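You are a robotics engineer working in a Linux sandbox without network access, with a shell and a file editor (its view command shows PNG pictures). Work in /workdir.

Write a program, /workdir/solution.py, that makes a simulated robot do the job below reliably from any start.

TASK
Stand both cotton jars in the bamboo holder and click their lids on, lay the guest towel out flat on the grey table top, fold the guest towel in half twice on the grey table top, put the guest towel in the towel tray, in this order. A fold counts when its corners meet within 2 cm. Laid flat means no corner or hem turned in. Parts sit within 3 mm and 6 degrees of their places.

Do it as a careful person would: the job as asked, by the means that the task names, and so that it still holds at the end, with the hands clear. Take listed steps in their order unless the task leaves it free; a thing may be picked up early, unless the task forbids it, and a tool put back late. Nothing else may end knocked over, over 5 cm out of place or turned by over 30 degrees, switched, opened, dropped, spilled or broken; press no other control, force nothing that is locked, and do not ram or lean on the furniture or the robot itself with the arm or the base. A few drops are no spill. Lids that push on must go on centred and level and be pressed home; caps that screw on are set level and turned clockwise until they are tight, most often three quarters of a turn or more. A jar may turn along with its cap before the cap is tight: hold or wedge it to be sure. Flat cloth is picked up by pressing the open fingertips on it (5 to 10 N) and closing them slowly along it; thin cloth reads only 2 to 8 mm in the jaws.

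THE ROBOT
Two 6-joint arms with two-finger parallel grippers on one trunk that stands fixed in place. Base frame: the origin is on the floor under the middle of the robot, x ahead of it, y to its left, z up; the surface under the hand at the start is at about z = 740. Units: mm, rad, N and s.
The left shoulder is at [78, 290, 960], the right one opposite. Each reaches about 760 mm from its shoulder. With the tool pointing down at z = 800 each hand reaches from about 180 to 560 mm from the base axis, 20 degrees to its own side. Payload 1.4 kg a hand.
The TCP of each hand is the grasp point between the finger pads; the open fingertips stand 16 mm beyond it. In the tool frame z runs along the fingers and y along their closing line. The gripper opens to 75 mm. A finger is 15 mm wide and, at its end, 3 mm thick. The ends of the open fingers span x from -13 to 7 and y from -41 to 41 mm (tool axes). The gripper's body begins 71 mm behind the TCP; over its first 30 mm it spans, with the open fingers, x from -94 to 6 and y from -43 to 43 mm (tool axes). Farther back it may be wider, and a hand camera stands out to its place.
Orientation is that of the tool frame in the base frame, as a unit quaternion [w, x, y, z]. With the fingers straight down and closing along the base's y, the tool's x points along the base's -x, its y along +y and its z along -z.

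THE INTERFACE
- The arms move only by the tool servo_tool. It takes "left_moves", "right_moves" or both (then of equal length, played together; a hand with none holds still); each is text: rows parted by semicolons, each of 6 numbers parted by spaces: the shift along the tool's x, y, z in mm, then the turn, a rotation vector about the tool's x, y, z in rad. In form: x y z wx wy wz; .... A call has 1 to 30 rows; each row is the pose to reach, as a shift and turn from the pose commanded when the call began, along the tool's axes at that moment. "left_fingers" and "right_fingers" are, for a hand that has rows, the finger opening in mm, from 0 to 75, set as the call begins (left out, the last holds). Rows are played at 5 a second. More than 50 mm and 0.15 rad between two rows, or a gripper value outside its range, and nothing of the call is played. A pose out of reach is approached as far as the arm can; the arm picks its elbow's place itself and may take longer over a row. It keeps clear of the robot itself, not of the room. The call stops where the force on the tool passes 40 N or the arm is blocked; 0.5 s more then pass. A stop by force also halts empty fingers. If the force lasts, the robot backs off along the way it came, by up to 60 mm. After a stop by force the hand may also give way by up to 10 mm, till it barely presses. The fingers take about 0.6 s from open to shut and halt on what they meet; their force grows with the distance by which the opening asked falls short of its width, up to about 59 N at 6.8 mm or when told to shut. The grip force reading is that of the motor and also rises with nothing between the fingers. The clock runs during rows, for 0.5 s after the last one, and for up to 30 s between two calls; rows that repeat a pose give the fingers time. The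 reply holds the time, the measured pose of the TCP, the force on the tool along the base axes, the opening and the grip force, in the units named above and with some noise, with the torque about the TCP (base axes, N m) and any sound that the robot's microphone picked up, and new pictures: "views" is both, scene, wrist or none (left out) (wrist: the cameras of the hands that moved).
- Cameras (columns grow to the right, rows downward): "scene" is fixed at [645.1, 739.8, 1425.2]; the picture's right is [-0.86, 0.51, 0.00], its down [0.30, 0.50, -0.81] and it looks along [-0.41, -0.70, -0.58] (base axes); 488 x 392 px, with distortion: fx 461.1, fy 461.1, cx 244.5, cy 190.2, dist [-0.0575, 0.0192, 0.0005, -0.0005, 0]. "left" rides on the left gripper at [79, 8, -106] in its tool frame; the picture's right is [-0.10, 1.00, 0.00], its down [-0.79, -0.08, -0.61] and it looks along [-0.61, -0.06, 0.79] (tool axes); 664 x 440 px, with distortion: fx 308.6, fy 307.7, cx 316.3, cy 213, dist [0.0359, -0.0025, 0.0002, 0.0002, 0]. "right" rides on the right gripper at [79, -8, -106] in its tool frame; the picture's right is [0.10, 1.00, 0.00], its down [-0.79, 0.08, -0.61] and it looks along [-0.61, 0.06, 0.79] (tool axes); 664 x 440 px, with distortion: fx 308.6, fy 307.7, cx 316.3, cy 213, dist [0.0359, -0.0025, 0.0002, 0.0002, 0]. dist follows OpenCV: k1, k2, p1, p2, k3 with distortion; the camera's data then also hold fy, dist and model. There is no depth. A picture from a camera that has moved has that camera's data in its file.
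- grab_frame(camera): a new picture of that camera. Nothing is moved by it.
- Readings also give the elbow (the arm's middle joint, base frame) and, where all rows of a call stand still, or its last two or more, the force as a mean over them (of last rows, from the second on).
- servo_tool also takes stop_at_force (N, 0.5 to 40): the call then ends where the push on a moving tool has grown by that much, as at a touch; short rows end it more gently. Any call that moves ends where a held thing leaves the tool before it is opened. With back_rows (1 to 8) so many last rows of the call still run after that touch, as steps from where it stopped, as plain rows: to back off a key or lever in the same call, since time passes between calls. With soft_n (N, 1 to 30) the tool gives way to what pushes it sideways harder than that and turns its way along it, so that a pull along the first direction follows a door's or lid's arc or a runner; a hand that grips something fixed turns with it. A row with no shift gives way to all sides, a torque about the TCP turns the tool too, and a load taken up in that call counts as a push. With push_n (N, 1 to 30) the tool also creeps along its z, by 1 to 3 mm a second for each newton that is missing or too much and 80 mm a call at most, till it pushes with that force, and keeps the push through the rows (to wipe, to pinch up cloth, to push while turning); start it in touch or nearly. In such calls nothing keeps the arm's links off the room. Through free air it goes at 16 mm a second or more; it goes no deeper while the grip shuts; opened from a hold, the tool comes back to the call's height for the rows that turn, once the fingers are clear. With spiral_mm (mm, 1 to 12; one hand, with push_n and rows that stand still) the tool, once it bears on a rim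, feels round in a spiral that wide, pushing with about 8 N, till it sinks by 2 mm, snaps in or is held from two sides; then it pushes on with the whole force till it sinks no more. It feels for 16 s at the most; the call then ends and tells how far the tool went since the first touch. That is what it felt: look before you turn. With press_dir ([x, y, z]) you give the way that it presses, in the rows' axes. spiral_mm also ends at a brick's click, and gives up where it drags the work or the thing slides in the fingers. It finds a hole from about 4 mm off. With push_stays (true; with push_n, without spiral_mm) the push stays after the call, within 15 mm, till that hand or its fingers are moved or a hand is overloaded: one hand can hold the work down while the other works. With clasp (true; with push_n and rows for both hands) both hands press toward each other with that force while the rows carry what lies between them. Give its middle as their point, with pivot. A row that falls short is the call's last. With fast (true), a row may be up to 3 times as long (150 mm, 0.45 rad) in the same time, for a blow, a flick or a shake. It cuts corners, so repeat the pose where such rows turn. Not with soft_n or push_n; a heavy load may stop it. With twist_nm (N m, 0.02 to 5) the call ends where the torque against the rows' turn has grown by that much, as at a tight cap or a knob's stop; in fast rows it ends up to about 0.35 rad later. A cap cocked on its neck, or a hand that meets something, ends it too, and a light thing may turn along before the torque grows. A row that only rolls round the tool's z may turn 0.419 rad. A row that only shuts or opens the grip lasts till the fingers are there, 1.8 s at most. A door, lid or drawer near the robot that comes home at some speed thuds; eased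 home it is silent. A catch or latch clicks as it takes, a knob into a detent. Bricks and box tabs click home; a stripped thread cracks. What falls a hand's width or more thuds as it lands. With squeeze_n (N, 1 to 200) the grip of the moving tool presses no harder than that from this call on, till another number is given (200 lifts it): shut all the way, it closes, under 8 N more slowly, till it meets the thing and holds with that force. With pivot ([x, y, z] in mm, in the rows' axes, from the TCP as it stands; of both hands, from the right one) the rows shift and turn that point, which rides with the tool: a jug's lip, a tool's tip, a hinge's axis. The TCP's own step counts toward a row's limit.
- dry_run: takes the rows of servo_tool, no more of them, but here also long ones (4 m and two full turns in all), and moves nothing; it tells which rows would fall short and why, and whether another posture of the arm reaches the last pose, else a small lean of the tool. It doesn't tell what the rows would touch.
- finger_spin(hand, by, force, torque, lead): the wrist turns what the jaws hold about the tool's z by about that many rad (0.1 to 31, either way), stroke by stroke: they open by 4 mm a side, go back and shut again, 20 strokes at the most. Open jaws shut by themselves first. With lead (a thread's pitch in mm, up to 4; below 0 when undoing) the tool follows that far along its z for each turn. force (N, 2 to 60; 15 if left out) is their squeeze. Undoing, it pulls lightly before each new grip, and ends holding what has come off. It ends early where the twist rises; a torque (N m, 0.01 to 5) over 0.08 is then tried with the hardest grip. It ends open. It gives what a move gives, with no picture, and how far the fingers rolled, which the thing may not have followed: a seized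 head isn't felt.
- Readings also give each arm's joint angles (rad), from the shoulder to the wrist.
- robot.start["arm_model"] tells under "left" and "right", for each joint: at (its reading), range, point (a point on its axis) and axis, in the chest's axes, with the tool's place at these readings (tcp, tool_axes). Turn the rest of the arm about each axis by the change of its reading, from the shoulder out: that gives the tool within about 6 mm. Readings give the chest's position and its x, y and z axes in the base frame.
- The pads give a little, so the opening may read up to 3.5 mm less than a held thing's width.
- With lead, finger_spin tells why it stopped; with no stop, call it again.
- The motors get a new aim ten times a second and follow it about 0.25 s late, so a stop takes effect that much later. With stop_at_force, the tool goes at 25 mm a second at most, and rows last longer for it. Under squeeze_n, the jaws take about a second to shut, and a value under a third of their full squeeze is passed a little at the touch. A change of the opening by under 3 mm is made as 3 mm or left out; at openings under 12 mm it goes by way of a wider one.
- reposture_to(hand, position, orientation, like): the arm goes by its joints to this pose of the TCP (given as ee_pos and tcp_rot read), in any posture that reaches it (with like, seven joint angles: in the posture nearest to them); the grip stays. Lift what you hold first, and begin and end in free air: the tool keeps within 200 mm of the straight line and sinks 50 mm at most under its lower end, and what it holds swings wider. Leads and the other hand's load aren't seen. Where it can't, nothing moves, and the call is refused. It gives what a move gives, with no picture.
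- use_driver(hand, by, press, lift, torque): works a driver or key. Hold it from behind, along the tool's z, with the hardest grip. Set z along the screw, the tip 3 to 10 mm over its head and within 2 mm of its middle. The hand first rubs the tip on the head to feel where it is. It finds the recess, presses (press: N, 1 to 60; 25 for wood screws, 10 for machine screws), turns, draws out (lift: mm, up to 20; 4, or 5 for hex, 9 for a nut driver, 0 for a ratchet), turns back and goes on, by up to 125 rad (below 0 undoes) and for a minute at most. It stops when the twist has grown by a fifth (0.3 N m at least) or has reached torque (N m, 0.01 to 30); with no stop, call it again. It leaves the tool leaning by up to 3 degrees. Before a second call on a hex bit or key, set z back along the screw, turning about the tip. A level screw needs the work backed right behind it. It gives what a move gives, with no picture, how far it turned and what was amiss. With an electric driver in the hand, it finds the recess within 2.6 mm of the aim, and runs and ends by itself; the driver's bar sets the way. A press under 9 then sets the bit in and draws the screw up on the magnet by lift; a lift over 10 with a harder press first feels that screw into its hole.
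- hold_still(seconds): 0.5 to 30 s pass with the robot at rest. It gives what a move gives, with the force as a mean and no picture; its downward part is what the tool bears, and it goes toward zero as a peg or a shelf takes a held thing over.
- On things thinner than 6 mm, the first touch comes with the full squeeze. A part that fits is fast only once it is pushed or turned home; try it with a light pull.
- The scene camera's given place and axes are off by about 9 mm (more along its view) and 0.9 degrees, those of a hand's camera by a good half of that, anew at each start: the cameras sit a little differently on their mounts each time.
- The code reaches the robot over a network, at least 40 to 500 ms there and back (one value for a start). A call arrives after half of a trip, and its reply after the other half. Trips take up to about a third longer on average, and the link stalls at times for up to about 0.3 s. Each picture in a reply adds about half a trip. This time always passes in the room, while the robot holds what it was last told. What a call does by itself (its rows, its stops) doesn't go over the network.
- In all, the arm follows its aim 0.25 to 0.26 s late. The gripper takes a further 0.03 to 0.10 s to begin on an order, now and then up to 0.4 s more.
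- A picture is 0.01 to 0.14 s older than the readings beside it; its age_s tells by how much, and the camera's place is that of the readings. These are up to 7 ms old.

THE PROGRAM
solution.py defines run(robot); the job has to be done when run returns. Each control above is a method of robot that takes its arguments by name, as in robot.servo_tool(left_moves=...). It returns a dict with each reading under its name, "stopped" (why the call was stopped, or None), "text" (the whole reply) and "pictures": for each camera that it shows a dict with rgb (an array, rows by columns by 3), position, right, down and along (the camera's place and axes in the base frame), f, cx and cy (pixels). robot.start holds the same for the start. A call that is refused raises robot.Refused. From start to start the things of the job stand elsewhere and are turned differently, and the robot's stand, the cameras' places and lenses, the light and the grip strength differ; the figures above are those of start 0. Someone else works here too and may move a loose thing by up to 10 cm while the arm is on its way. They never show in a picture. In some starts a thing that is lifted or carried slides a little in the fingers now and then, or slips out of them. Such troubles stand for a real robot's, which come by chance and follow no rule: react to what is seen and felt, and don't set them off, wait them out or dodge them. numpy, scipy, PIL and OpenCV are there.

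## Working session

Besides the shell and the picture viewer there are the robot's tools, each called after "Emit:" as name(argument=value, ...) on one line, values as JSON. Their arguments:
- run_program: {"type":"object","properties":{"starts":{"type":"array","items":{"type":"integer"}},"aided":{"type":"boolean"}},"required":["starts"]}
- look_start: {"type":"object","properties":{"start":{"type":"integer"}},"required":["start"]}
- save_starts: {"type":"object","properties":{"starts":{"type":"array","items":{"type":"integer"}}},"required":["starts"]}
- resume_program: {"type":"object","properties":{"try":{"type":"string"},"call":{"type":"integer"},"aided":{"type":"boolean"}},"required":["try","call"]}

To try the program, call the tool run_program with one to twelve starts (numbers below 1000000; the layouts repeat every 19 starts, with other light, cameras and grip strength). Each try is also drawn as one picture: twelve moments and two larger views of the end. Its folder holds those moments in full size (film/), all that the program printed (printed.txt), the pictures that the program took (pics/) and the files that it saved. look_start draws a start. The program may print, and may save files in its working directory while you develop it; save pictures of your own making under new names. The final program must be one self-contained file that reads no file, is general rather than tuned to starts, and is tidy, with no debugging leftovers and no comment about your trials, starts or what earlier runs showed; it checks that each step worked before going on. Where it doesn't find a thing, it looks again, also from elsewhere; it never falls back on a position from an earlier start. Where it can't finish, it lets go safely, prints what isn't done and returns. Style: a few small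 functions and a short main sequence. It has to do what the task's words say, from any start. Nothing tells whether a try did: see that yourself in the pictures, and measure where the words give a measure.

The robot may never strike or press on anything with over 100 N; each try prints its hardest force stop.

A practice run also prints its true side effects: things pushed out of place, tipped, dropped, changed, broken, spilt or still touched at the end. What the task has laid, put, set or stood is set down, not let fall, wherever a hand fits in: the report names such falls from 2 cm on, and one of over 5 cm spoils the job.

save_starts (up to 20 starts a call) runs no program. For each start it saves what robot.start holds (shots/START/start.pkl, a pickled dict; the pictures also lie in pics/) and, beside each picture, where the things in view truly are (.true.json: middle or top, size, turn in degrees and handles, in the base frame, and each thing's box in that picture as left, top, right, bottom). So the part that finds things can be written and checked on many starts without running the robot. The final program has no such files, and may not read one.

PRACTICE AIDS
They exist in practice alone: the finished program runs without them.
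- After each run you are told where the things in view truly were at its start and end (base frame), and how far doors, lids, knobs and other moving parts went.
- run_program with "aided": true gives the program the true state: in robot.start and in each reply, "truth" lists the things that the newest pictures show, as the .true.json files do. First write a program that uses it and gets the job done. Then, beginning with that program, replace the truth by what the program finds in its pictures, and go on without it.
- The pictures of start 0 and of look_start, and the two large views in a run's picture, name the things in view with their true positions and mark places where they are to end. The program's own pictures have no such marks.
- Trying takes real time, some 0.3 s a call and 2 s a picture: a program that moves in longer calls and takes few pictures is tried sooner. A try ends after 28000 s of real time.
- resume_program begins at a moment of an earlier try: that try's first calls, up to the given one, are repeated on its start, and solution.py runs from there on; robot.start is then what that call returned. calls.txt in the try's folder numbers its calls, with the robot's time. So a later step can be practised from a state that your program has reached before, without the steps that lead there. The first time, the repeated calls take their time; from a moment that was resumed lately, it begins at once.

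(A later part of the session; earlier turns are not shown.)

View /workdir/tmp/v.png

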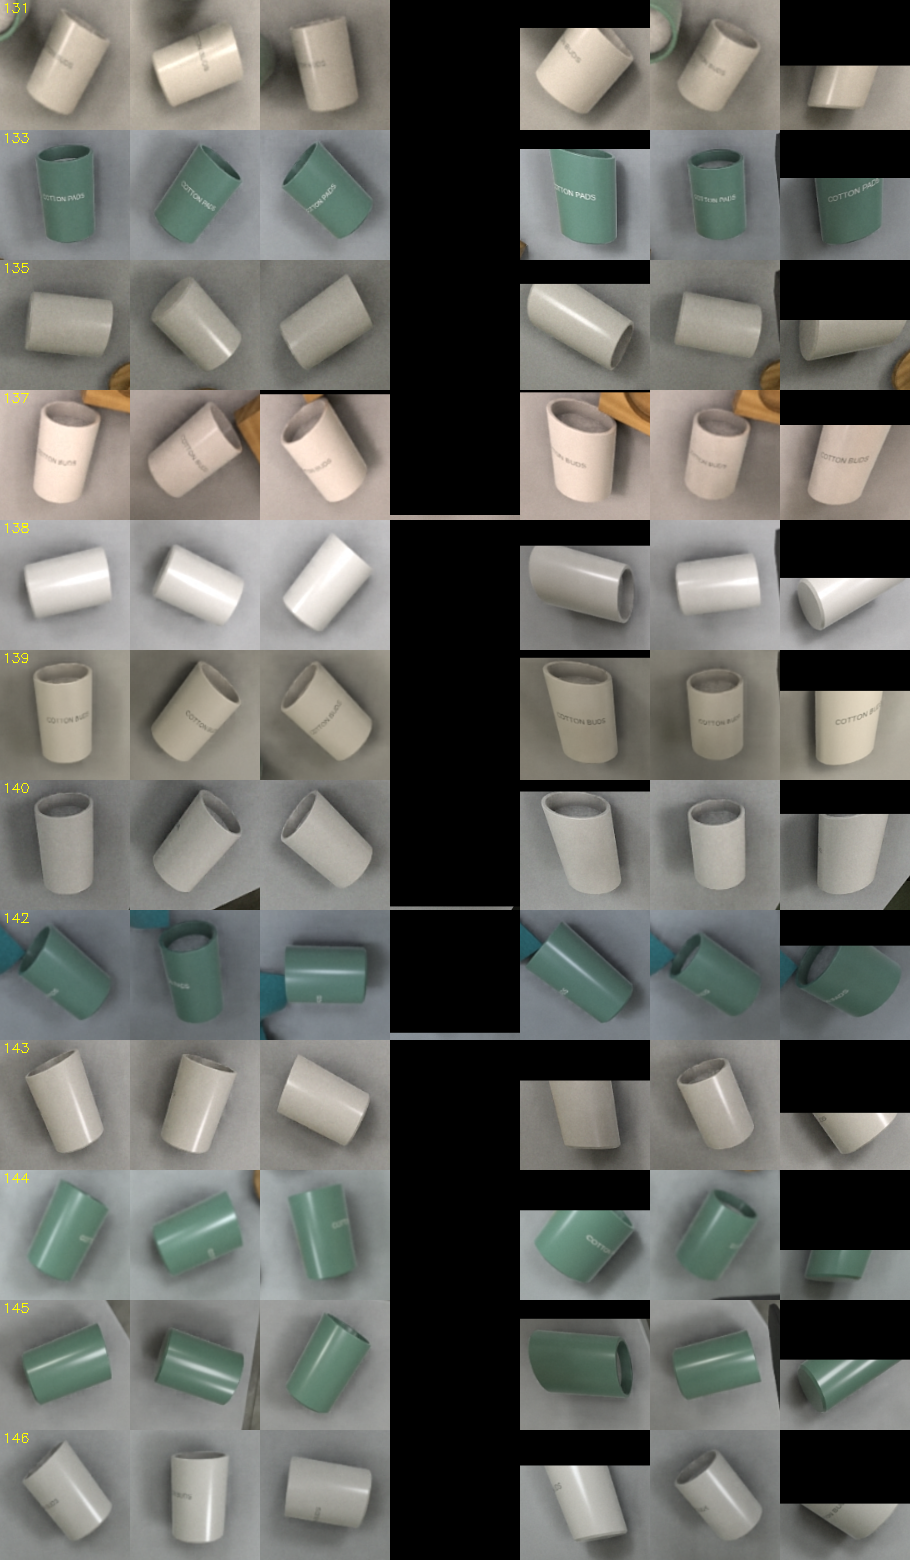

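```bash
cd /workdir; wc -l src/*.py; cat src/p5_jars.py
```

```text
   258 src/p1_geometry.py
    87 src/p2_motion.py
   302 src/p3_vision.py
   367 src/p4_scene.py
   345 src/p5_jars.py
  1018 src/p6_towel.py
    37 src/p7_main.py
  2414 total


# ---------------------------------------------------------------- jars and lids

SQUEEZE = 40
EASY_REACH = 655
LONG_SLIDE = 12
TILTS = np.radians([0, 10, -10, 20, -20, 30, -30, 38, -40, 45, 50, 55, 60, 63])
# For picking up and for letting go: the jaws' opening; and the width that they then hold.
Jaws = namedtuple("Jaws", "taking leaving width")
JAWS = {"lid": Jaws(46, 34, 16), "green jar": Jaws(75, 66, 49), "white jar": Jaws(75, 66, 49)}
Plan = namedtuple("Plan", "cost thing arm tilt take_yaw put_yaw", defaults=[None] * 5)
IN_HAND = np.array([2.0, 2.0, 3.0, 0.015, 0.015, 0.3])


class Lost(Failed):
    """A thing is not where it was thought to be; the arguments are the thing and other places to try."""


def hand_on(kind, place, yaw, tilt):
    """The tool's pose when it holds a jar by its wall, or a lid by its knob, that stands at a place."""
    rotation = aimed(yaw, tilt)
    if kind == "lid":
        height, pad = LID_TOP + 1.5 + 7 * np.cos(tilt) + 6 * abs(np.sin(tilt)), [0, 0, 9]
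    else:
        height, pad = 40 + 8 * abs(np.sin(tilt)), [-3, 0, 3]
    return frame(place + UP * height - rotation @ pad, rotation)


def backed(pose, distance):
    return pose @ frame([0, 0, -distance])


def best_yaw(scene, arm, thing, place, tilt, opening):
    """The cost and heading of the best way to hold a thing at a place with some tilt."""
    best = (np.inf, 0.0)
    touching = [t for t in scene.things if t is thing or t.kind == "towel" or length(t.place[:2] - place[:2]) < 10]
    free = copy.copy(arm)
    free.held = None
    for swerve in sorted(np.radians(np.arange(-90, 91, 15)), key=abs):
        yaw = arm.bearing(place) + swerve
        pose = hand_on(thing.kind, place, yaw, tilt)
        slack = min(arm.slack(p) for p in (pose, backed(pose, 85), shifted(pose, 40 * UP)))
        barred = any(length(twist_of(inverse(pose) @ other) * np.repeat([1, 100], 3)) < 30 for other in scene.barred)
        if slack < 0.03 or abs(swerve) > best[0] or barred:
            continue
        room = min(scene.room(free, backed(pose, back), opening, touching) for back in (0, 45, 95))
        if room > 3:
            best = min(best, (abs(swerve) + 0.15 * max(0, 14 - room) + 6 * max(0, 0.25 - slack), yaw))
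    return best


def plan_carry(scene, thing, source, target):
    """The easiest way to carry a thing from one place to another in one grip; endless cost if none."""
    jaws, best = JAWS[thing.kind], Plan(np.inf)
    for arm, tilt in itertools.product(scene.rig.arms, TILTS):
        lean = 2 * abs(tilt) + 10 * max(0, tilt - 0.8) * (thing.kind == "lid")
        if lean < best.cost and max(arm.distance(source), arm.distance(target)) < 740:
            put_cost, put_yaw = best_yaw(scene, arm, thing, target, tilt, jaws.leaving)
            if put_cost < best.cost:
                take_cost, take_yaw = best_yaw(scene, arm, thing, source, tilt, jaws.taking)
                best = min(best, Plan(lean + take_cost + put_cost, thing, arm, tilt, take_yaw, put_yaw), key=by_first)
    return best


def free_places(scene, near, count):
    """Places on the table, within easy reach and with room round them, the nearest first."""
    places = [at_height(p, TABLE) for p in Grid(near, 420, 60).places.reshape(-1, 2)]
    places = [p for p in places if 260 < min(arm.distance(p) for arm in scene.rig.arms) < 560
              and scene.inside_table(p) > 60 and min(scene.gap(p[None]), p[0] - 190) > 65]
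    return sorted(places, key=lambda p: length(p[:2] - near[:2]))[:count]


def plan_relay(scene, thing, target):
    """A free place from which a thing is easily brought to its target: the cost in all, and the plan to get there."""
    best = (np.inf, None, None)
    for place in free_places(scene, (thing.place + target) / 2, 20):
        onward = plan_carry(scene, thing, place, target).cost
        if onward < best[0]:
            plan = plan_carry(scene, thing, thing.place, place)
            best = min(best, (onward + plan.cost, place, plan), key=by_first)
    return best


def holding(arm):
    return -5 < arm.opening - JAWS[arm.held.kind].width < 3


def take(scene, plan):
    """Close in on a thing, looking at it twice on the way, and grip it."""
    rig, arm, thing, jaws = scene.rig, plan.arm, plan.thing, JAWS[plan.thing.kind]
    scene.park(rig.other(arm))

    def grip(back):
        return backed(hand_on(thing.kind, thing.place, plan.take_yaw, plan.tilt), back)

    def still_there(view, reach):
        """One that is cocked on the holder is matched only from above, and is taken where it was seen then."""
        off = scene.refind(view, thing)
        DBG("take", thing.kind, off, thing.place)
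        return thing.place[2] > TABLE + 1 if off is None else off < reach

    if not still_there(scene.look({arm: grip(95)}, fingers=75)[0], 15):
        raise Lost(thing)
    rig.move({arm: [grip(50)]}, step=20, fingers=max(60, jaws.taking))
    if still_there(rig.views(arm)[0], 10):
        rig.move({arm: [grip(back) for back in (30, 20, 12, 8, 4, 2, 0)]}, 10, fingers=jaws.taking)
    if length(arm.place - grip(0)[:3, 3]) > 8:
        scene.barred += [grip(0)] * rig.stopped
        rig.move({arm: [backed(arm.pose, 45)]})
        raise Lost(thing)
    DBG("at grip", twist_of(inverse(grip(0)) @ arm.pose)[:3])
    arm.held = Thing(thing.kind, inverse(arm.pose) @ thing.pose)
    arm.held.pose[1, 3] = 0
    rig.stay([arm], 6, fingers=0, squeeze_n=SQUEEZE)
    scene.moved(thing, thing.pose)
    scene.things.remove(thing)


def let_go(scene, arm, thing, place):
    """Open the fingers, rise clear and draw back; the thing is thought to stand at a place then."""
    scene.rig.stay([arm], 4, fingers=JAWS[thing.kind].leaving)
    arm.held, thing.pose = None, frame(place)
    scene.things.append(thing)
    scene.rig.move({arm: [shifted(backed(arm.pose, back), up * UP) for back, up in ((0, 5), (0, 10), (5, 12), (80, 12))]}, 20)


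def check_grip(scene, plan):
    """If the thing has left the fingers, it is somewhere on the way here."""
    if not holding(plan.arm):
        DBG("DROPPED", plan.arm.opening, NEWS())
        here, source = plan.arm.place, plan.thing.place
        let_go(scene, plan.arm, plan.thing, at_height(here, TABLE))
        raise Lost(plan.thing, source, (here + source) / 2)


def see_held(view):
    """Measure how far the held thing has slid in the fingers; a jar's outline tells only of a long slide."""
    arm, held = view.arm, view.arm.held
    slides = [(0, 0, 0), (5, 0, 0), (10, 0, 0)]
    if held.kind != "lid":
        slides = itertools.product(range(0, 45, 7), (0, 10), (0, 0.2, -0.2))
    best = (0.4, held.pose)
    for down, aside, swing in slides:
        guess = nudge([aside, 0, 0, 0, swing, 0]) @ held.pose @ frame(-down * UP)
        found = fit(view, held.kind, arm.pose @ guess, 8, IN_HAND)
        if convincing(found, 0.25, 0):
            pose = arm.mount @ found.seen
            best = max(best, (found.matched + 0.1 * (length(pose[:3, 3] - held.place) < 10), pose), key=by_first)
    slid = length(best[1][:3, 3] - held.place) + 20 * length(best[1][:3, 2] - held.pose[:3, 2])
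    DBG("held", held.kind, (best[1] - held.pose)[:3, 3], 57 * twist_of(inverse(held.pose) @ best[1])[3:], "%.2f" % best[0])
    if held.kind == "lid" or slid > LONG_SLIDE:
        held.pose = best[1]
    return slid


def upright_at(arm, place, yaw):
    """The tool's pose that stands what it holds upright at a place."""
    tool = inverse(arm.held.pose)
    return frame(place, about_z(yaw - heading(tool[:, 1]) + np.pi / 2)) @ tool


def foot(arm):
    return (arm.pose @ arm.held.pose)[:3, 3]


def hover(scene, plan, place):
    """Carry the held thing close to a place; give the view from there, less that thing, and how far it has slid."""
    arm = plan.arm
    goal = upright_at(arm, place, plan.put_yaw)
    poses = [shifted(backed(goal, back), up * UP) for back, up in ((65, 0), (50, 22), (30, 40), (0, 50))]
    check_grip(scene, plan)
    scene.park(scene.rig.other(arm))
    for _ in range(2):
        stopped = scene.go({arm: next((p for p in poses if scene.room(arm, p) > 10), poses[-1])}, step=23, rest=1)
        check_grip(scene, plan)
        if not stopped:
            break
    view = scene.rig.views(arm)[0]
    slid = see_held(view)
    return view.without([Thing(arm.held.kind, arm.pose @ arm.held.pose).body]), slid


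def lower(scene, plan, place, depth):
    """Lower the held thing into a hole of some depth, feeling round if it meets the rim; tell whether it is in."""
    rig, arm = scene.rig, plan.arm
    over = upright_at(arm, place + (depth + 7) * UP, plan.put_yaw)
    low_enough = place[2] + {0: 8, LID_PLUG: 4}.get(depth, 3)
    rig.move({arm: [raised(over, (arm.place[2] + over[2, 3]) / 2), over]}, step=5, stop_at_force=18)
    for force in (14, 22):
        check_grip(scene, plan)
        rig.move({arm: [upright_at(arm, place - (2 if depth else 12) * UP, plan.put_yaw)]}, step=3, stop_at_force=force)
        DBG("down", rig.stopped, foot(arm) - place, arm.force)
        if foot(arm)[2] < low_enough:
            return True
        if see_held(rig.views(arm)[0]) > LONG_SLIDE:
            return False
        if depth:
            rig.stay([arm], 4, push_n=10, spiral_mm=5, press_dir=(-UP @ arm.pose[:3, :3]).round(4).tolist())
            DBG("spiral", foot(arm) - place, arm.force, NEWS())
    return foot(arm)[2] < low_enough


def click(rig, arm):
    """Press the held lid down, harder the second time, till it is heard to snap home."""
    for force in (25, 32):
        if "snap" not in rig.heard:
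            rig.press(arm, force)
            DBG("click", force, foot(arm), arm.force, NEWS())
    return "snap" in rig.heard


def pockets(scene):
    return carry(scene.one("holder").pose, [[x, 0, POCKET_FLOOR] for x in (-POCKET_SPACING, POCKET_SPACING)])


def reach_to(scene, place):
    return min(arm.distance(place) for arm in scene.rig.arms)


def seated(scene, kinds, index):
    return [thing for thing in scene.all(*kinds) if thing.seat == index]


def seat(scene, kind, index):
    """What a jar or lid is to stand on at one of the pockets, where exactly, and how deep it sinks in."""
    if kind != "lid":
        return scene.one("holder"), pockets(scene)[index], HOLDER_TOP - POCKET_FLOOR
    jar = seated(scene, JARS, index)[0]
    return jar, jar.place + UP * (JAR_HEIGHT - LID_PLUG), LID_PLUG


def bring_home(scene, plan, index):
    """Bring the held thing into its seat, measuring that on the way; tell whether it got there."""
    rig, arm, thing, holder, searched = scene.rig, plan.arm, plan.thing, scene.one("holder"), False
    for _ in range(5):
        support, place, _ = seat(scene, thing.kind, index)
        cost, yaw = best_yaw(scene, arm, thing, place, plan.tilt, JAWS[thing.kind].leaving)
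        if cost == np.inf:
            break
        plan, before = plan._replace(put_yaw=yaw), support.pose
        view, slid = hover(scene, plan, place)
        if slid > LONG_SLIDE:
            break
        off = scene.refind(view, support)
        DBG("support", support.kind, off, support.place)
        if not searched and (off is None or off > 10 and support is not holder):
            support.pose, searched = before, True
            scene.search(holder)
        elif off is None or off <= 10:
            rig.heard, searched = "", False
            done = lower(scene, plan, *seat(scene, thing.kind, index)[1:]) and (thing.kind != "lid" or click(rig, arm))
            scene.moved(holder, holder.pose)
            if done:
                return True
            rig.move({arm: [shifted(arm.pose, 25 * UP)]}, step=10)
    return False


def put_aside(scene, plan, places):
    """Set the held thing down on the table, at the first of some places that the hand gets to."""
    for place in places:
        cost, yaw = best_yaw(scene, plan.arm, plan.thing, place, plan.tilt, JAWS[plan.thing.kind].leaving)
        if cost < np.inf:
            plan = plan._replace(put_yaw=yaw)
            hover(scene, plan, place)
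            if not lower(scene, plan, place, 0):
                lower(scene, plan, place, 0)
            return let_go(scene, plan.arm, plan.thing, place)
    raise Failed("there is no place to put the %s down" % plan.thing.kind)


def draw_holder(scene, arm):
    """If a pocket is beyond easy reach, draw the holder nearer by the jar that a hand holds in it."""
    holder, far = scene.one("holder"), max(pockets(scene), key=lambda p: reach_to(scene, p))
    if reach_to(scene, far) <= EASY_REACH + 10:
        return
    outline = carry(holder.pose, np.vstack([ring(36, 0, x) for x in (-50, 0, 50)]))
    pulls = [at_height(-toward(one.bearing(far) + aside) * (one.distance(far) - EASY_REACH) / np.cos(aside), 0)
             for one in scene.rig.arms for aside in (0, 0.35, -0.35, 0.7, -0.7)]
    pulls = [pull for pull in pulls if arm.slack(shifted(arm.pose, pull)) > 0] or [np.zeros(3)]
    others = scene.all("towel", "holder") + [jar for jar in scene.all(*JARS) if jar.seat is not None]
    pull = max(pulls, key=lambda pull: min(25, scene.gap(outline + pull, others)) - 0.1 * length(pull))
    DBG("pull", pull)
    scene.rig.move({arm: [shifted(arm.pose, pull + 2 * UP)]}, step=6)
    scene.moved(holder, shifted(holder.pose, pull))


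def fill_pocket(scene, kinds, empty):
    """Carry the handiest loose jar or lid to an empty seat, or else to a place from which that is easier."""
    index = next((k for k in empty if reach_to(scene, pockets(scene)[k]) < EASY_REACH + 40), empty[-1])
    place = seat(scene, kinds[0], index)[1]
    loose = seated(scene, kinds, None)
    loose = [thing for thing in loose if thing.place[2] > TABLE + 1] or loose
    plan = min((plan_carry(scene, thing, thing.place, place) for thing in loose), key=by_first)
    if plan.cost > 3:
        cost, aside, relay = min((plan_relay(scene, thing, place) for thing in loose), key=by_first)
        if cost < plan.cost:
            DBG("RELAY", relay.thing.kind, relay.arm.name, np.degrees(relay[3:]), aside)
            take(scene, relay)
            return put_aside(scene, relay, [aside] + free_places(scene, aside, 20))
    if plan.cost == np.inf:
        raise Failed("no hand can bring a %s to the holder" % loose[0].kind)
    DBG("PLAN", plan.thing.kind, plan.arm.name, np.degrees(plan[3:]), plan.cost)
    take(scene, plan)
    home = bring_home(scene, plan, index)
    if home and kinds == JARS:
        draw_holder(scene, plan.arm)
        if index != empty[0]:
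            scene.rig.move({plan.arm: [shifted(plan.arm.pose, 30 * UP)]}, step=8)
            index = next((k for k in empty if bring_home(scene, plan, k)), None)
    if not home or index is None:
        return put_aside(scene, plan, free_places(scene, plan.thing.place, 40))
    let_go(scene, plan.arm, plan.thing, seat(scene, plan.thing.kind, index)[1])
    plan.thing.seat = index
    confirm(scene, plan.arm, plan.thing)


def confirm(scene, arm, thing):
    """See that a jar sits in its pocket, or that a lid has stayed where it snapped on; if not, it counts as loose again."""
    view, holder = scene.rig.views(arm)[0], scene.one("holder")
    scene.refind(view, holder)
    for again in (False, True):
        if again:
            view = scene.search(holder)
        pose = scene.measure(view, thing)
        DBG("confirm", pose is not None and pose[:3, 3] - thing.place)
        if pose is not None and length(pose[:3, 3] - thing.place) < (12 if thing.kind == "lid" else 6):
            return
    thing.pose, thing.seat = frame(at_height(thing.place, TABLE)), None
    raise Lost(thing)


def fill_holder(scene, kinds):
    """Give each pocket its jar, or each jar its lid, the farther one first."""
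    for _ in range(12):
        empty = [k for k in (0, 1) if not seated(scene, kinds, k)]
        if not empty:
            return
        try:
            fill_pocket(scene, kinds, sorted(empty, key=lambda k: -reach_to(scene, pockets(scene)[k])))
        except Lost as lost:
            DBG("lost")
            scene.search(lost.args[0], lost.args[1:])
    raise Failed("a %s would not go into its place" % kinds[0])
```

```bash
cd /workdir; cat src/p3_vision.py; cat src/p4_scene.py
```

```text
# ---------------------------------------------------------------- pictures

# A finger's outline as the hand camera sees it, with the jaws wide open (tool frame).
FINGER = np.array([[6.3, 60, -48.8], [6, 45.1, -12.1], [5.8, 40.2, 16], [4.6, 37.9, 16],
                   [-5.1, 37.6, 15.2], [-17.5, 37.6, 1.4], [-45, 39.3, -30]])


class View:
    """A hand camera's picture, with the reading of its arm."""

    def __init__(self, arm, picture, beside):
        self.arm, self.picture, self.beside = arm, picture, beside
        self.joints, self.opening = arm.joints, arm.opening

    @property
    def camera(self):
        return self.arm.truly(self.joints) @ self.arm.mount

    def pixels(self, points):
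        """Where points given in the camera's frame show in the picture."""
        lens = self.picture
        x, y = np.moveaxis(points[..., :2] / np.maximum(points[..., 2:], 1.0), -1, 0)
        r2 = np.minimum(x * x + y * y, 3.0)
        gain = 1 + float(lens["dist"][0]) * r2 + float(lens["dist"][1]) * r2 * r2
        return np.stack([lens["f"] * x * gain + lens["cx"], lens["fy"] * y * gain + lens["cy"]], -1)

    @cached_property
    def layers(self):
        """Brightness and colour differences, with the table as white."""
        rgb = cv2.GaussianBlur(self.picture["rgb"].astype(np.float32), (0, 0), 0.7) / self.arm.white
        red, green, blue = cv2.split(rgb)
        light = (red + green + blue) / 3
        return {"light": light, "dark": -light, "either": light, "brown": red - blue, "green": 2 * (green - red),
                "tint": cv2.GaussianBlur(2 * (green - red) / (light + 0.05), (0, 0), 1.0)}

    def coloured(self, name):
        light = self.layers["light"] + 0.05
        brown, green = self.layers["brown"] / light, self.layers["green"] / light
        if name == "bamboo":
            return (brown > 0.33) & (-green < 1.04 * brown) & (-green > 0.6 * brown)
        if name == "walnut":
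            return (brown > 0.33) & (-green > 1.04 * brown)
        if name == "sage":
            return (green > 0.17) & (green < 0.58) & (brown > -0.36 * green) & (brown < 0)
        if name == "teal":
            return (green > 0.5) & (brown < -0.38 * green) & (brown > -0.9 * green)
        return (light > 0.6) & (abs(brown) < 0.07) & (abs(green) < 0.08)

    @cached_property
    def clear(self):
        """The pixels that neither this hand nor the other arm covers."""
        covered = np.zeros(self.picture["rgb"].shape[:2], np.uint8)
        to_camera = inverse(self.arm.mount)
        finger = np.vstack([FINGER, [[-45, 39, -70], [6, 62, -75]]]) - [0, (75 - self.opening) / 2, 0]
        for side in (1, -1):
            cv2.fillPoly(covered, [self.pixels(carry(to_camera, finger * [1, side, 1])).astype(np.int32)], 1)
        covered[int(self.pixels(carry(to_camera, [6, 0, -60]))[1]) - 15:] = 1
        for point in carry(inverse(self.camera), self.beside):
            if point[2] > 60 and length(point[:2]) < 1.7 * point[2]:
                radius = 60 * self.picture["f"] * length(point) / point[2] ** 2
                cv2.circle(covered, self.pixels(point).astype(int).tolist(), int(radius), 1, -1)
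        clear = cv2.dilate(covered, np.ones((11, 11), np.uint8)) == 0
        clear[:2] = clear[:, :2] = clear[:, -2:] = False
        return clear

    def without(self, bodies):
        """This view with the pixels left out that some bodies cover, each given by points on it."""
        covered = np.zeros(self.clear.shape, np.uint8)
        for points in bodies:
            near = carry(inverse(self.camera), points)
            near = near[near[:, 2] > np.maximum(20, 0.6 * length(near[:, :2]))]
            if len(near):
                cv2.fillConvexPoly(covered, cv2.convexHull(self.pixels(near).astype(np.int32)), 1)
        view = copy.copy(self)
        view.layers, view.clear = self.layers, self.clear & (covered == 0)
        return view

    def from_above(self, image, grid, z):
        """An image of this view laid on a level plane, and how well each cell is seen (0: not at all)."""
        camera = self.camera.astype(np.float32)
        rays = np.dstack([grid.places, np.full(grid.places.shape[:2], z, np.float32)]) - camera[:3, 3]
        points = rays @ camera[:3, :3]
        where = self.pixels(points).astype(np.float32)
        distance = length(rays)
        seen = cv2.remap(self.clear.astype(np.uint8), where, None, cv2.INTER_NEAREST) > 0
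        seen &= (points[..., 2] > 30) & (-rays[..., 2] > 0.4 * distance)
        sharpness = -rays[..., 2] * 400 / distance**2
        return cv2.remap(image.astype(np.float32), where, None, cv2.INTER_LINEAR), seen * sharpness


class Grid:
    """Square cells on the table; rows run along y and columns along x."""

    def __init__(self, centre, reach, cell):
        steps = np.arange(-int(reach / cell), int(reach / cell) + 1) * cell
        self.cell = cell
        self.places = (np.dstack(np.meshgrid(steps, steps)) + np.asarray(centre)[:2]).astype(np.float32)

    def index(self, places):
        return (np.asarray(places)[..., :2] - self.places[0, 0]) / self.cell

    def read(self, image, places):
        return sample(image, self.index(places))


def sample(image, where):
    return map_coordinates(image, [where[..., 1], where[..., 0]], float, order=1)


def table_white(pictures):
    """The colour that the table has for one camera."""
    rgb = np.vstack([p["rgb"][:170:4, ::4].reshape(-1, 3) for p in pictures]).astype(np.float32)
    light = rgb.mean(1, keepdims=True) + 1
    bright = light[:, 0] > np.percentile(light, 85)
    tint = np.median((rgb / light)[bright], 0)
    alike = (abs(rgb / light - tint).max(1) < 0.025) & (light[:, 0] > 0.7 * light[bright].min())
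    return tint * np.median(light[alike])


# ---------------------------------------------------------------- shapes, and fitting them to pictures

def ring(radius, z, x=0.0):
    angles = np.linspace(0, 2 * np.pi, 48, endpoint=False)
    return np.c_[x + radius * np.cos(angles), radius * np.sin(angles), np.full(48, z)]


def slab(long, wide, heights):
    return np.array(list(itertools.product((-long / 2, long / 2), (-wide / 2, wide / 2), heights)))


def drum(radius, heights):
    return np.vstack([ring(radius, z) for z in heights])


JAR_RADIUS, JAR_HEIGHT = 24.5, 70.0
LID_PLUG, LID_TOP, KNOB_TOP = 6.0, 12.6, 28.0
POCKET_SPACING, POCKET_FLOOR, HOLDER_TOP = 43.0, 8.0, 20.0
JARS = ("green jar", "white jar")
LOOSE = JARS + ("lid",)

# size: the footprint (one number: round). spot: a colour, its height, the cell to search with, and the
# bands, by distance from the footprint's edge, that have the colour and that lack it. outlines: convex
# bodies, each with the layer that is higher inside it and the pixels by which blur makes it look wider.
Kind = namedtuple("Kind", "size height spot outlines")
KINDS = {
    "holder": Kind((160, 72), HOLDER_TOP, ("bamboo", 10, 5, (-40, -3), (12, 20)),
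                   [(slab(160.4, 72.1, (0.6, HOLDER_TOP)), "brown", -0.26)]
                   + [(ring(25.9, 19.8, x), "dark", -0.12) for x in (-POCKET_SPACING, POCKET_SPACING)]),
    "tray": Kind((230, 290), 25, ("walnut", 12, 10, (-50, -6), (14, 34)),
                 [(slab(227, 287.4, (4.8, 26.9)), "brown", -0.26)]),
    "table": Kind((1400, 700), 0, ("grey", 0, 16, (-90, -8), (8, 70)), [(slab(1400.7, 697, (-1.1,)), "light", 0.58)]),
    "lid": Kind((49,), KNOB_TOP, ("bamboo", 10, 2.5, (-25, -3), (6, 12)),
                [(drum(24.4, (LID_PLUG, LID_TOP)), "brown", -0.26)]),
    "green jar": Kind((49,), JAR_HEIGHT, ("sage", 69, 1.5, (-3, -0.5), (-25, -15)),
                      [(drum(24.3, (1.5, 70.4)), "tint", -0.14)]),
    "white jar": Kind((49,), JAR_HEIGHT, ("ridge", 69.8, 1.5, (-2.5, -0.5), (-7, -4.5)),
                      [(ring(22.4, 69.8), "dark", -0.7), (ring(23.8, 69.8), "light", 0.5),
                       (drum(24.3, (1.5, 70.4)), "either", 0)]),
    "towel": Kind((240,), 60, None, []),
}


def outside(kind, places):
    """How far places, in a thing's own frame, lie outside its footprint."""
    size = np.array(KINDS[kind].size)
    if len(size) == 1:
        return length(places[..., :2]) - size[0] / 2
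    beyond = abs(places[..., :2]) - size / 2
    return length(np.maximum(beyond, 0)) + np.minimum(beyond.max(-1), 0)


def evidence(views, colour, grid, z):
    """From -1 to 1: how surely each cell has a colour, over all views that see it; 0 where none does."""
    total, weight = 0.0, 1e-6
    for view in views:
        if colour == "ridge":
            light, seen = view.from_above(view.layers["light"], grid, z)
            vote = np.clip((light / (cv2.GaussianBlur(light, (0, 0), 2.5) + 0.05) - 0.96) / 0.04, -1, 1)
            vote *= 1 - view.from_above(view.coloured("bamboo"), grid, z)[0]
        else:
            vote, seen = view.from_above(np.where(view.coloured(colour), 1, -0.99), grid, z)
        total, weight = total + vote * seen**2, weight + seen**2
    return (total / weight).astype(np.float32)


def spot(views, kind, centre, reach, foot=TABLE, count=1):
    """The likeliest rough poses of a kind of thing near a place, as (score, pose)."""
    size = KINDS[kind].size
    colour, z, cell, with_colour, without = KINDS[kind].spot
    span = length(size) / 2 + max(without[1], 2)
    grid, stencil = Grid(centre, reach + span, cell), Grid((0, 0), span, cell)
    votes = evidence(views, colour, grid, foot + z)
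    yaws = np.arange(0, np.pi, 4 * cell / length(size)) if len(size) == 2 else [0.0]
    scores = []
    for yaw in yaws:
        away = outside(kind, stencil.places @ about_z(yaw)[:2, :2])
        within, around = ((away >= low) & (away <= high) for low, high in (with_colour, without))
        pattern = (within / within.sum() - around / around.sum()) / 2
        scores.append(cv2.filter2D(votes, -1, pattern.astype(np.float32), borderType=cv2.BORDER_CONSTANT))
    best = np.where(length(grid.places - np.asarray(centre)[:2]) <= reach, np.max(scores, 0), -1)
    found = []
    for _ in range(count):
        at = np.unravel_index(best.argmax(), best.shape)
        yaw = yaws[np.argmax([score[at] for score in scores])]
        found.append((best[at], frame(at_height(grid.places[at], foot), about_z(yaw))))
        best[length(grid.places - grid.places[at]) < 0.9 * min(size)] = -1
    return found


def silhouette(seen, body):
    """Points, three pixels or so apart, on the outline of a convex body, and the outline's direction."""
    near = carry(seen, body)
    if near[:, 2].min() > 30:
        corners = body[cv2.convexHull((near[:, :2] / near[:, 2:]).astype(np.float32), returnPoints=False)[:, 0]]
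    else:
        corners = body[cv2.convexHull(body[:, :2].astype(np.float32), clockwise=True, returnPoints=False)[:, 0]]
    return along(corners, np.roll(corners, -1, 0), max(length(near).min() / 100, length(np.ptp(body, axis=0)) / 150))


def along(starts, ends, spacing):
    counts = np.maximum(1, length(ends - starts) / spacing).astype(int)
    shares = np.concatenate([(np.arange(n) + 0.5) / n for n in counts])[:, None]
    starts, ends = np.repeat(starts, counts, 0), np.repeat(ends, counts, 0)
    return starts + shares * (ends - starts), unit(ends - starts)


def edge_offsets(view, seen, points, directions, layer, blur, reach):
    """For outline points: how they move in the picture with the thing's twist, how far off their
    edges are (nan: none), and which of them are in sight."""
    near = carry(seen, points)
    where = view.pixels(near)
    outward = -left_of(unit(view.pixels(near + 0.01 * directions @ seen[:3, :3].T) - where))
    steps = np.arange(-reach - 1, reach + 1.1, 0.25)
    across = where[:, None] + steps[:, None] * outward[:, None]
    in_sight = (near[:, 2] > 30) & (sample(view.clear, across[:, ::8]).min(1) > 0.99)
    profile = sample(view.layers[layer], across)
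    drop = profile[:, :-4] - profile[:, 4:]
    drop = abs(drop) if layer == "either" else drop
    best = drop.argmax(1)
    sharp = (drop.max(1) > 0.025) & (best > 0) & (best < drop.shape[1] - 1)
    depth = np.maximum(near[:, 2:], 30)
    pull = np.c_[outward, -(outward * near[:, :2] / depth).sum(1)] * view.picture["f"] / depth @ seen[:3, :3]
    return np.c_[pull, np.cross(points, pull)], np.where(sharp, steps[2:-2][best] - blur, np.nan), in_sight


Fit = namedtuple("Fit", "seen gain offset shown matched")
ON_TABLE = np.array([30, 30, 1.0, 0.005, 0.005, 0.3])
ROUGHLY = np.array([30, 30, 15, 0.03, 0.03, 0.3])


def fit_outlines(view, seen, trace, reach, spread):
    """Fit a thing's pose in the camera's frame to the edges along trace(pose).

    The fit tells what the edges say of a further twist (gain @ twist = offset, in units of their
    noise), the share of the outline that is in sight and the share of that with an edge on it.
    """
    guess = seen
    for reach in np.maximum(2, reach * np.array([1, 0.7, 0.4, 0.2, 0.1, 0])):
        parts = [edge_offsets(view, seen, *part, np.round(reach)) for part in trace(seen)]
        gain, offset, in_sight = (np.concatenate(column) for column in zip(*parts))
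        used = in_sight & np.isfinite(offset)
        if used.sum() < 12:
            return None
        gain, offset, twist = gain[used], offset[used], np.zeros(6)
        for tolerance in (reach, reach / 2, reach / 4):
            weight = np.sqrt(min(1, 20 / used.sum())) / 0.25 / np.hypot(1, (offset - gain @ twist) / tolerance) ** 2
            twist = np.linalg.lstsq(np.vstack([gain * weight[:, None], np.diag(1 / spread)]),
                                    np.r_[offset * weight, twist_of(inverse(seen) @ guess) / spread])[0]
        seen, offset = seen @ nudge(twist), offset - gain @ twist
    summary = np.linalg.qr(np.c_[gain, offset] * weight[:, None], "r")[:6]
    return Fit(seen, summary[:, :6], summary[:, 6], in_sight.mean(), (abs(offset) < 0.8).sum() / in_sight.sum())


def fit(view, kind, pose, reach, spread=ON_TABLE):
    """Fit a kind of thing to a view, from a rough pose; a jar in its pocket has its foot hidden."""
    hidden = 11 if kind in JARS and abs(pose[2, 3] - TABLE - POCKET_FLOOR) < 4 else -np.inf

    def trace(seen):
        return [(*silhouette(seen, np.maximum(body, [-np.inf, -np.inf, hidden])), layer, blur)
                for body, layer, blur in KINDS[kind].outlines]

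    return fit_outlines(view, inverse(view.camera) @ pose, trace, reach, spread)


def fit_mount(arm, pictures):
    """Find how the camera sits on its hand from the open fingers, which stand still in all pictures."""
    mean = dict(pictures[0], rgb=np.mean([p["rgb"] for p in pictures], 0))
    view = View(arm, mean, [])
    view.clear = np.ones(mean["rgb"].shape[:2], bool)
    built = CAMERA_MOUNT[arm.name]
    fingers = [carry(inverse(built), finger) for finger in (FINGER[::-1], FINGER * [1, -1, 1])]
    points, directions = along(np.vstack([f[:-1] for f in fingers]), np.vstack([f[1:] for f in fingers]), 1.5)
    shifts = np.array(list(itertools.product(np.arange(-16, 17.0), np.arange(-16, 17.0), np.arange(-15, 16.0, 3))))
< truncated lines 296-400 >
...[-20, 45, -12], [6, 62, -72], [-45, 55, -72]]]) - [0, (75 - opening) / 2, 0]
    finger = np.vstack([finger, (finger + np.roll(finger, 1, 0)) / 2])
    body = np.array(list(itertools.product((-94, -60, -27, 6), (-43, 0, 43), (-71, -105, -150))))
    camera = np.array(list(itertools.product((40, 65, 93), (-22, 22), (-96, -125))))
    return np.vstack([finger, finger * [1, -1, 1], body, camera])


class Scene:
    """What is known of the things on the table, and moves that keep clear of them."""

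    def __init__(self, rig):
        self.rig, self.things, self.sightings, self.barred = rig, [], [], []

    def all(self, *kinds):
        return [thing for thing in self.things if thing.kind in kinds]

    def one(self, kind):
        return self.all(kind)[0]

    def inside_table(self, places):
        return -outside("table", carry(inverse(self.one("table").pose), np.insert(places[..., :2], 2, 0, -1)))

    def stand_gap(self, points):
        """The least distance of some points from the robot's platform and from the feet of its arms."""
        gaps = [(abs(points - PLATFORM) - PLATFORM_HALF).max(1)]
        gaps += [np.maximum(length((points - arm.foot)[:, :2]) - 66, abs(points[:, 2] - 930) - 80) for arm in self.rig.arms]
        return np.min(gaps)

    def gap(self, points, ignore=()):
        """The least distance of some points from the things and from the robot's stand."""
        gaps = [self.stand_gap(points)]
        for thing in self.things:
            if thing.kind != "table" and thing not in ignore:
                local = carry(inverse(thing.pose), points)
                gaps.append(np.maximum(outside(thing.kind, local), local[:, 2] - KINDS[thing.kind].height).min())
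        return min(gaps)

    def free_for(self, thing, pose):
        """Whether a thing has room at a pose; the back of the table, where stores stand, is left alone."""
        table, points = self.one("table"), footprint(Thing(thing.kind, pose))
        back = table.pose[:3, 1] * np.sign(table.pose[:3, 1] @ table.place)
        return (self.inside_table(points).min() > 0 and ((points - table.place) @ back).max() < 180
                and self.gap(points, [thing]) > 15)

    def with_moved(self, thing, pose):
        """A copy of the scene for planning, with one thing at another pose."""
        scene = copy.copy(self)
        scene.things = [Thing(one.kind, pose) if one is thing else one for one in self.things]
        return scene

    def room(self, arm, pose, opening=None, ignore=()):
        """The least distance of a hand, and of what it holds, from anything.

        The robot keeps its own distance from its stand, and goes by its readings for that.
        """
        points = hand_points(arm.opening if opening is None else opening)
        as_read = self.stand_gap(carry(arm.built(pose), points)) - 2
        if arm.held:
            points = np.vstack([points, carry(arm.held.pose, drum(JAR_RADIUS, (0, 20))[::4])])
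        points = carry(pose, points)
        return min(as_read, self.gap(points, ignore), points[:, 2].min() - TABLE)

    def way(self, arm, goal, room=12):
        """The lowest way to a pose that has room, or else the one with most room: up, across and down."""
        start, best = arm.aim, (-np.inf, None)
        room = min(room, max(12, min(self.room(arm, start), self.room(arm, goal)) - 5))
        for level in np.arange(min(start[2, 3], goal[2, 3]), max(start[2, 3], goal[2, 3], 980) + 12, 12):
            across = [raised(start, level)] + arm.swing(raised(start, level), raised(goal, level))
            halves = [between(a, b, 0.5) for a, b in zip(across, across[1:])]
            least = min(min(self.room(arm, pose), 1000 * arm.slack(pose)) for pose in across[1:-1] + halves)
            if least >= room:
                return across + [goal]
            best = max(best, (least, across), key=by_first)
        return best[1] + [goal]

    def go(self, goals, room=12, **options):
        return self.rig.move({arm: self.way(arm, goal, room) for arm, goal in goals.items()}, **options)

    def look(self, goals, room=40, **options):
        self.go(goals, room, rest=1, **options)
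        return self.rig.views(*goals)

    def park(self, *arms):
        goals = {arm: arm.polar(-0.3, 240, 980) for arm in arms}
        goals = {arm: goal for arm, goal in goals.items() if length(arm.place - goal[:3, 3]) > 30}
        if goals:
            self.go(goals, room=40)

    def viewpoint(self, arm, place, distance, swerve=0.0):
        """The steepest pose from which a hand's camera sees a place well clear of the fingers."""
        ahead = arm.mount[:3, 3] + distance * np.array([-0.29, 0, 0.957])
        for tilt, closer in itertools.product(np.radians(np.arange(-15, 55, 5)), (1, 0.87)):
            rotation = aimed(arm.bearing(place) + swerve, tilt)
            pose = frame(place - rotation @ (ahead * [1, 1, closer]), rotation)
            if arm.slack(pose) > 0.06 and self.room(arm, pose, 75) > 25 and pose[2, 3] > TABLE + 125:
                return pose
        return None

    def view_of(self, arm, place, distance, swerve=0.0):
        """A list with one hand's view of a place, the other being parked; it is empty if that is out of reach."""
        pose = self.viewpoint(arm, place, distance, swerve)
        if pose is None:
            return []
        self.park(self.rig.other(arm))
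        return self.look({arm: pose})

    def bare(self, view, thing):
        """A view without what may hide a thing: jars and lids, or the robot's platform."""
        if thing.kind == "holder":
            return view.without([one.body if one.seat is None else carry(thing.pose @ inverse(self.one("holder").pose), one.body)
                                 for one in self.all(*LOOSE)])
        return view if thing.kind == "table" else view.without([PLATFORM_POINTS])

    def sight(self, views, reach):
        """Fit each thing in each view, from where it is thought to be."""
        sightings = []
        for view, thing in itertools.product(views, [thing for thing in self.all(*NEEDED) if thing.seat is None]):
            found = fit(self.bare(view, thing), thing.kind, thing.pose, reach, ROUGHLY)
            if convincing(found, 0.45 if len(KINDS[thing.kind].size) == 1 else 0.05, 0.5):
                sightings.append(Sighting(view.arm, view.joints, thing, found))
        return sightings

    def discover(self, views, kind):
        """Add the things of a kind that are still missing and that the views bear out."""
        for score, pose in spot(views, kind, (350, 0), 720, count=5):
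            thing = Thing(kind, pose)
            if len(self.all(kind)) == NEEDED[kind] or score < (0.2 if kind == "table" else 0.4):
                break
            if kind == "table":
                self.things.append(thing)
            elif self.inside_table(thing.place) > 0 and self.gap(thing.place[None], self.all("towel")) > 10:
                for view in views:
                    found = fit(self.bare(view, thing), kind, pose, 24 if kind == "tray" else 6, ROUGHLY)
                    if convincing(found, 0.35):
                        self.things.append(Thing(kind, upright(view.camera @ found.seen, TABLE)) if kind == "tray" else thing)
                        break

    def missing(self):
        return [kind for kind, count in NEEDED.items() if len(self.all(kind)) < count]

    def learn(self, views, reach):
        """Look for what is missing, and fit arms and things to the views anew."""
        for kind in self.missing():
            self.discover(views, kind)
        self.sightings = self.sight(views, reach)
        adjust(self.rig.arms, self.sightings, 5)

    def least_seen(self, views):
        """The place on the table, within an arm's reach, of which the views show least."""
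        grid = Grid((350, 0), 720, 20)
        seen = np.max([view.from_above(view.clear, grid, TABLE + 50)[1] for view in views], 0)
        near = np.min([length(grid.places - arm.foot[:2]) for arm in self.rig.arms], 0) < 700
        open_top = (self.inside_table(grid.places) > 20) & (abs(grid.places - PLATFORM[:2]) > PLATFORM_HALF[:2] + 20).any(-1)
        lack = cv2.blur(near * open_top * np.maximum(0, 0.6 - seen), (7, 7))
        return at_height(grid.places[np.unravel_index(lack.argmax(), lack.shape)], TABLE + 30)

    def survey(self):
        """Look round and find the things; each arm sees holder and tray if it can, which ties the two together."""
        arms, views = self.rig.arms, []
        for posts in zip(SURVEY[::-1], SURVEY):
            views += self.look({arm: arm.polar(np.radians(p[0]), p[1], p[2], *np.radians(p[3:]))
                                for arm, p in zip(arms, posts)})
        for arm in arms:
            pictures = [view.picture for view in views if view.arm is arm]
            arm.white = table_white(pictures)
            fit_mount(arm, pictures)
        seen = self.calibrate(views)
        for arm, thing in itertools.product(arms, self.all("holder", "tray")):
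            if seen.count((arm, thing.kind)) < 2:
                views += self.view_of(arm, thing.place, 400)
        self.calibrate(views)
        for _ in range(6):
            if self.missing():
                place = self.least_seen(views)
                views += self.view_of(min(arms, key=lambda arm: arm.distance(place)), place, 380)
                self.learn(views, 5)
        if self.missing():
            raise Failed("found no " + " and no ".join(self.missing()))

    def calibrate(self, views):
        """Fit arms and things to some views, from coarse to fine; tell which arm has seen which landmark well."""
        arms, self.things = self.rig.arms, []
        for arm in arms:
            arm.errors = USUAL_ERRORS.copy()
        rough = first_sightings(views, "holder") + first_sightings(views, "tray")
        if rough:
            adjust(arms, rough)
        self.discover(views, "table")
        if not self.things:
            raise Failed("found no table")
        for reach in (20, 12):
            adjust(arms, rough + self.sight(views, reach), 5)
        for reach in (8, 4):
            self.learn(views, reach)
        grid = Grid((350, 0), 500, 10)
        heap = cv2.blur(evidence(views, "teal", grid, TABLE + 15), (17, 17)) - length(grid.places) / 2000
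        self.things.append(Thing("towel", frame(at_height(grid.places.reshape(-1, 2)[heap.argmax()], TABLE))))
        return [(sighting.arm, sighting.thing.kind) for sighting in rough]

    def moved(self, thing, pose):
        """Note a thing's new pose, with what stands on it; the sightings made so far keep the old ones."""
        change = pose @ inverse(thing.pose)
        riders = [other for other in self.things if other.place[2] > thing.place[2] + 1
                  and outside(thing.kind, carry(inverse(thing.pose), other.place)) < 0]
        for one in [thing] + riders:
            before = copy.copy(one)
            self.sightings = [s._replace(thing=before) if s.thing is one else s for s in self.sightings]
            one.pose = change @ one.pose

    def footings(self, view, thing):
        """The poses that look like a thing's own from a view: a loose one may have dropped onto the holder or a jar."""
        if thing.kind not in LOOSE or thing.seat is not None:
            return [thing.pose]
        holder, ray = self.one("holder"), thing.place + UP * KINDS[thing.kind].height / 2 - view.camera[:3, 3]
        sunk = POCKET_FLOOR + (JAR_HEIGHT - LID_PLUG) * (thing.kind == "lid")
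        poses = [shifted(thing.pose, ray * (TABLE + z - thing.place[2]) / ray[2]) for z in (0, HOLDER_TOP, sunk)]
        on_top, in_seat = (carry(inverse(holder.pose), pose[:3, 3]) for pose in poses[1:])
        borne = [True, outside("holder", on_top) < 8, length(abs(in_seat[:2]) - [POCKET_SPACING, 0]) < 10]
        return list(itertools.compress(poses, borne))

    def swings(self, holder):
        """The poses that the holder may have swung to about one of its pockets, as when it is drawn by a jar."""
        return [holder.pose @ frame([x, 0, 0], about_z(angle)) @ frame([-x, 0, 0])
                for x in (-POCKET_SPACING, POCKET_SPACING) for angle in np.arange(-1.2, 1.25, 0.1)]

    def measure(self, view, thing, shown=0.2, guesses=None):
        """A thing's pose as one view shows it, if it is about where it was, or at one of some poses."""
        best = (0, None)
        for guess in guesses or self.footings(view, thing):
            found = fit(self.bare(view, Thing(thing.kind, guess)), thing.kind, guess, 8)
            if convincing(found, shown, {"white jar": 0.38, "green jar": 0.45}.get(thing.kind, 0.6)):
                pose = upright(view.camera @ found.seen, guess[2, 3])
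                best = max(best, (found.matched, frame(pose[:3, 3]) if thing.kind in LOOSE else pose), key=by_first)
        return best[1]

    def refind(self, view, thing, near=None):
        """Measure a thing anew, also if someone has moved it; tell how far off it was (None: not found)."""
        before, others = thing.place, np.reshape([one.place for one in self.all(thing.kind) if one is not thing], (-1, 3))

        def its_own(pose):
            return pose is not None and (length(others[:, :2] - pose[:2, 3]) > 25).all()

        pose = self.measure(view, thing)
        if pose is None and thing.kind == "holder":
            pose = self.measure(view, thing, 0.3, self.swings(thing))
        if not its_own(pose):
            for score, guess in spot([view], thing.kind, before if near is None else near, 150, before[2], count=2):
                if not its_own(pose) and score > 0.3 and its_own(guess):
                    if guess[:3, 0] @ thing.pose[:3, 0] < 0:
                        guess = guess @ frame(rotation=about_z(np.pi))
                    pose = self.measure(view, Thing(thing.kind, guess, thing.seat), 0.4)
        if not its_own(pose):
            return None
        if length(twist_of(inverse(thing.pose) @ pose) * [1, 1, 1, 0, 0, 80 * (thing.kind == "holder")]) > 4:
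            self.moved(thing, pose)
        self.sightings += self.sight([view], 5)
        adjust(self.rig.arms, self.sightings, 2)
        pose = self.measure(view, thing)
        thing.pose = thing.pose if pose is None else pose
        return length(thing.place - before)

    def search(self, thing, also=()):
        """Look for a thing from above, where it was and at other places, from one side after the other."""
        for swerve, place in itertools.product((0, 0.7, -0.7), [thing.place, *also]):
            place = at_height(place, thing.place[2] + KINDS[thing.kind].height / 2)
            arms = sorted(self.rig.arms, key=lambda arm: (arm.held is not None, arm.distance(place)))
            for view in self.view_of(arms[0], place, 360, swerve) or self.view_of(arms[1], place, 360, swerve):
                if self.refind(view, thing, place) is not None:
                    return view
        raise Failed("the %s is not to be found" % thing.kind)
```

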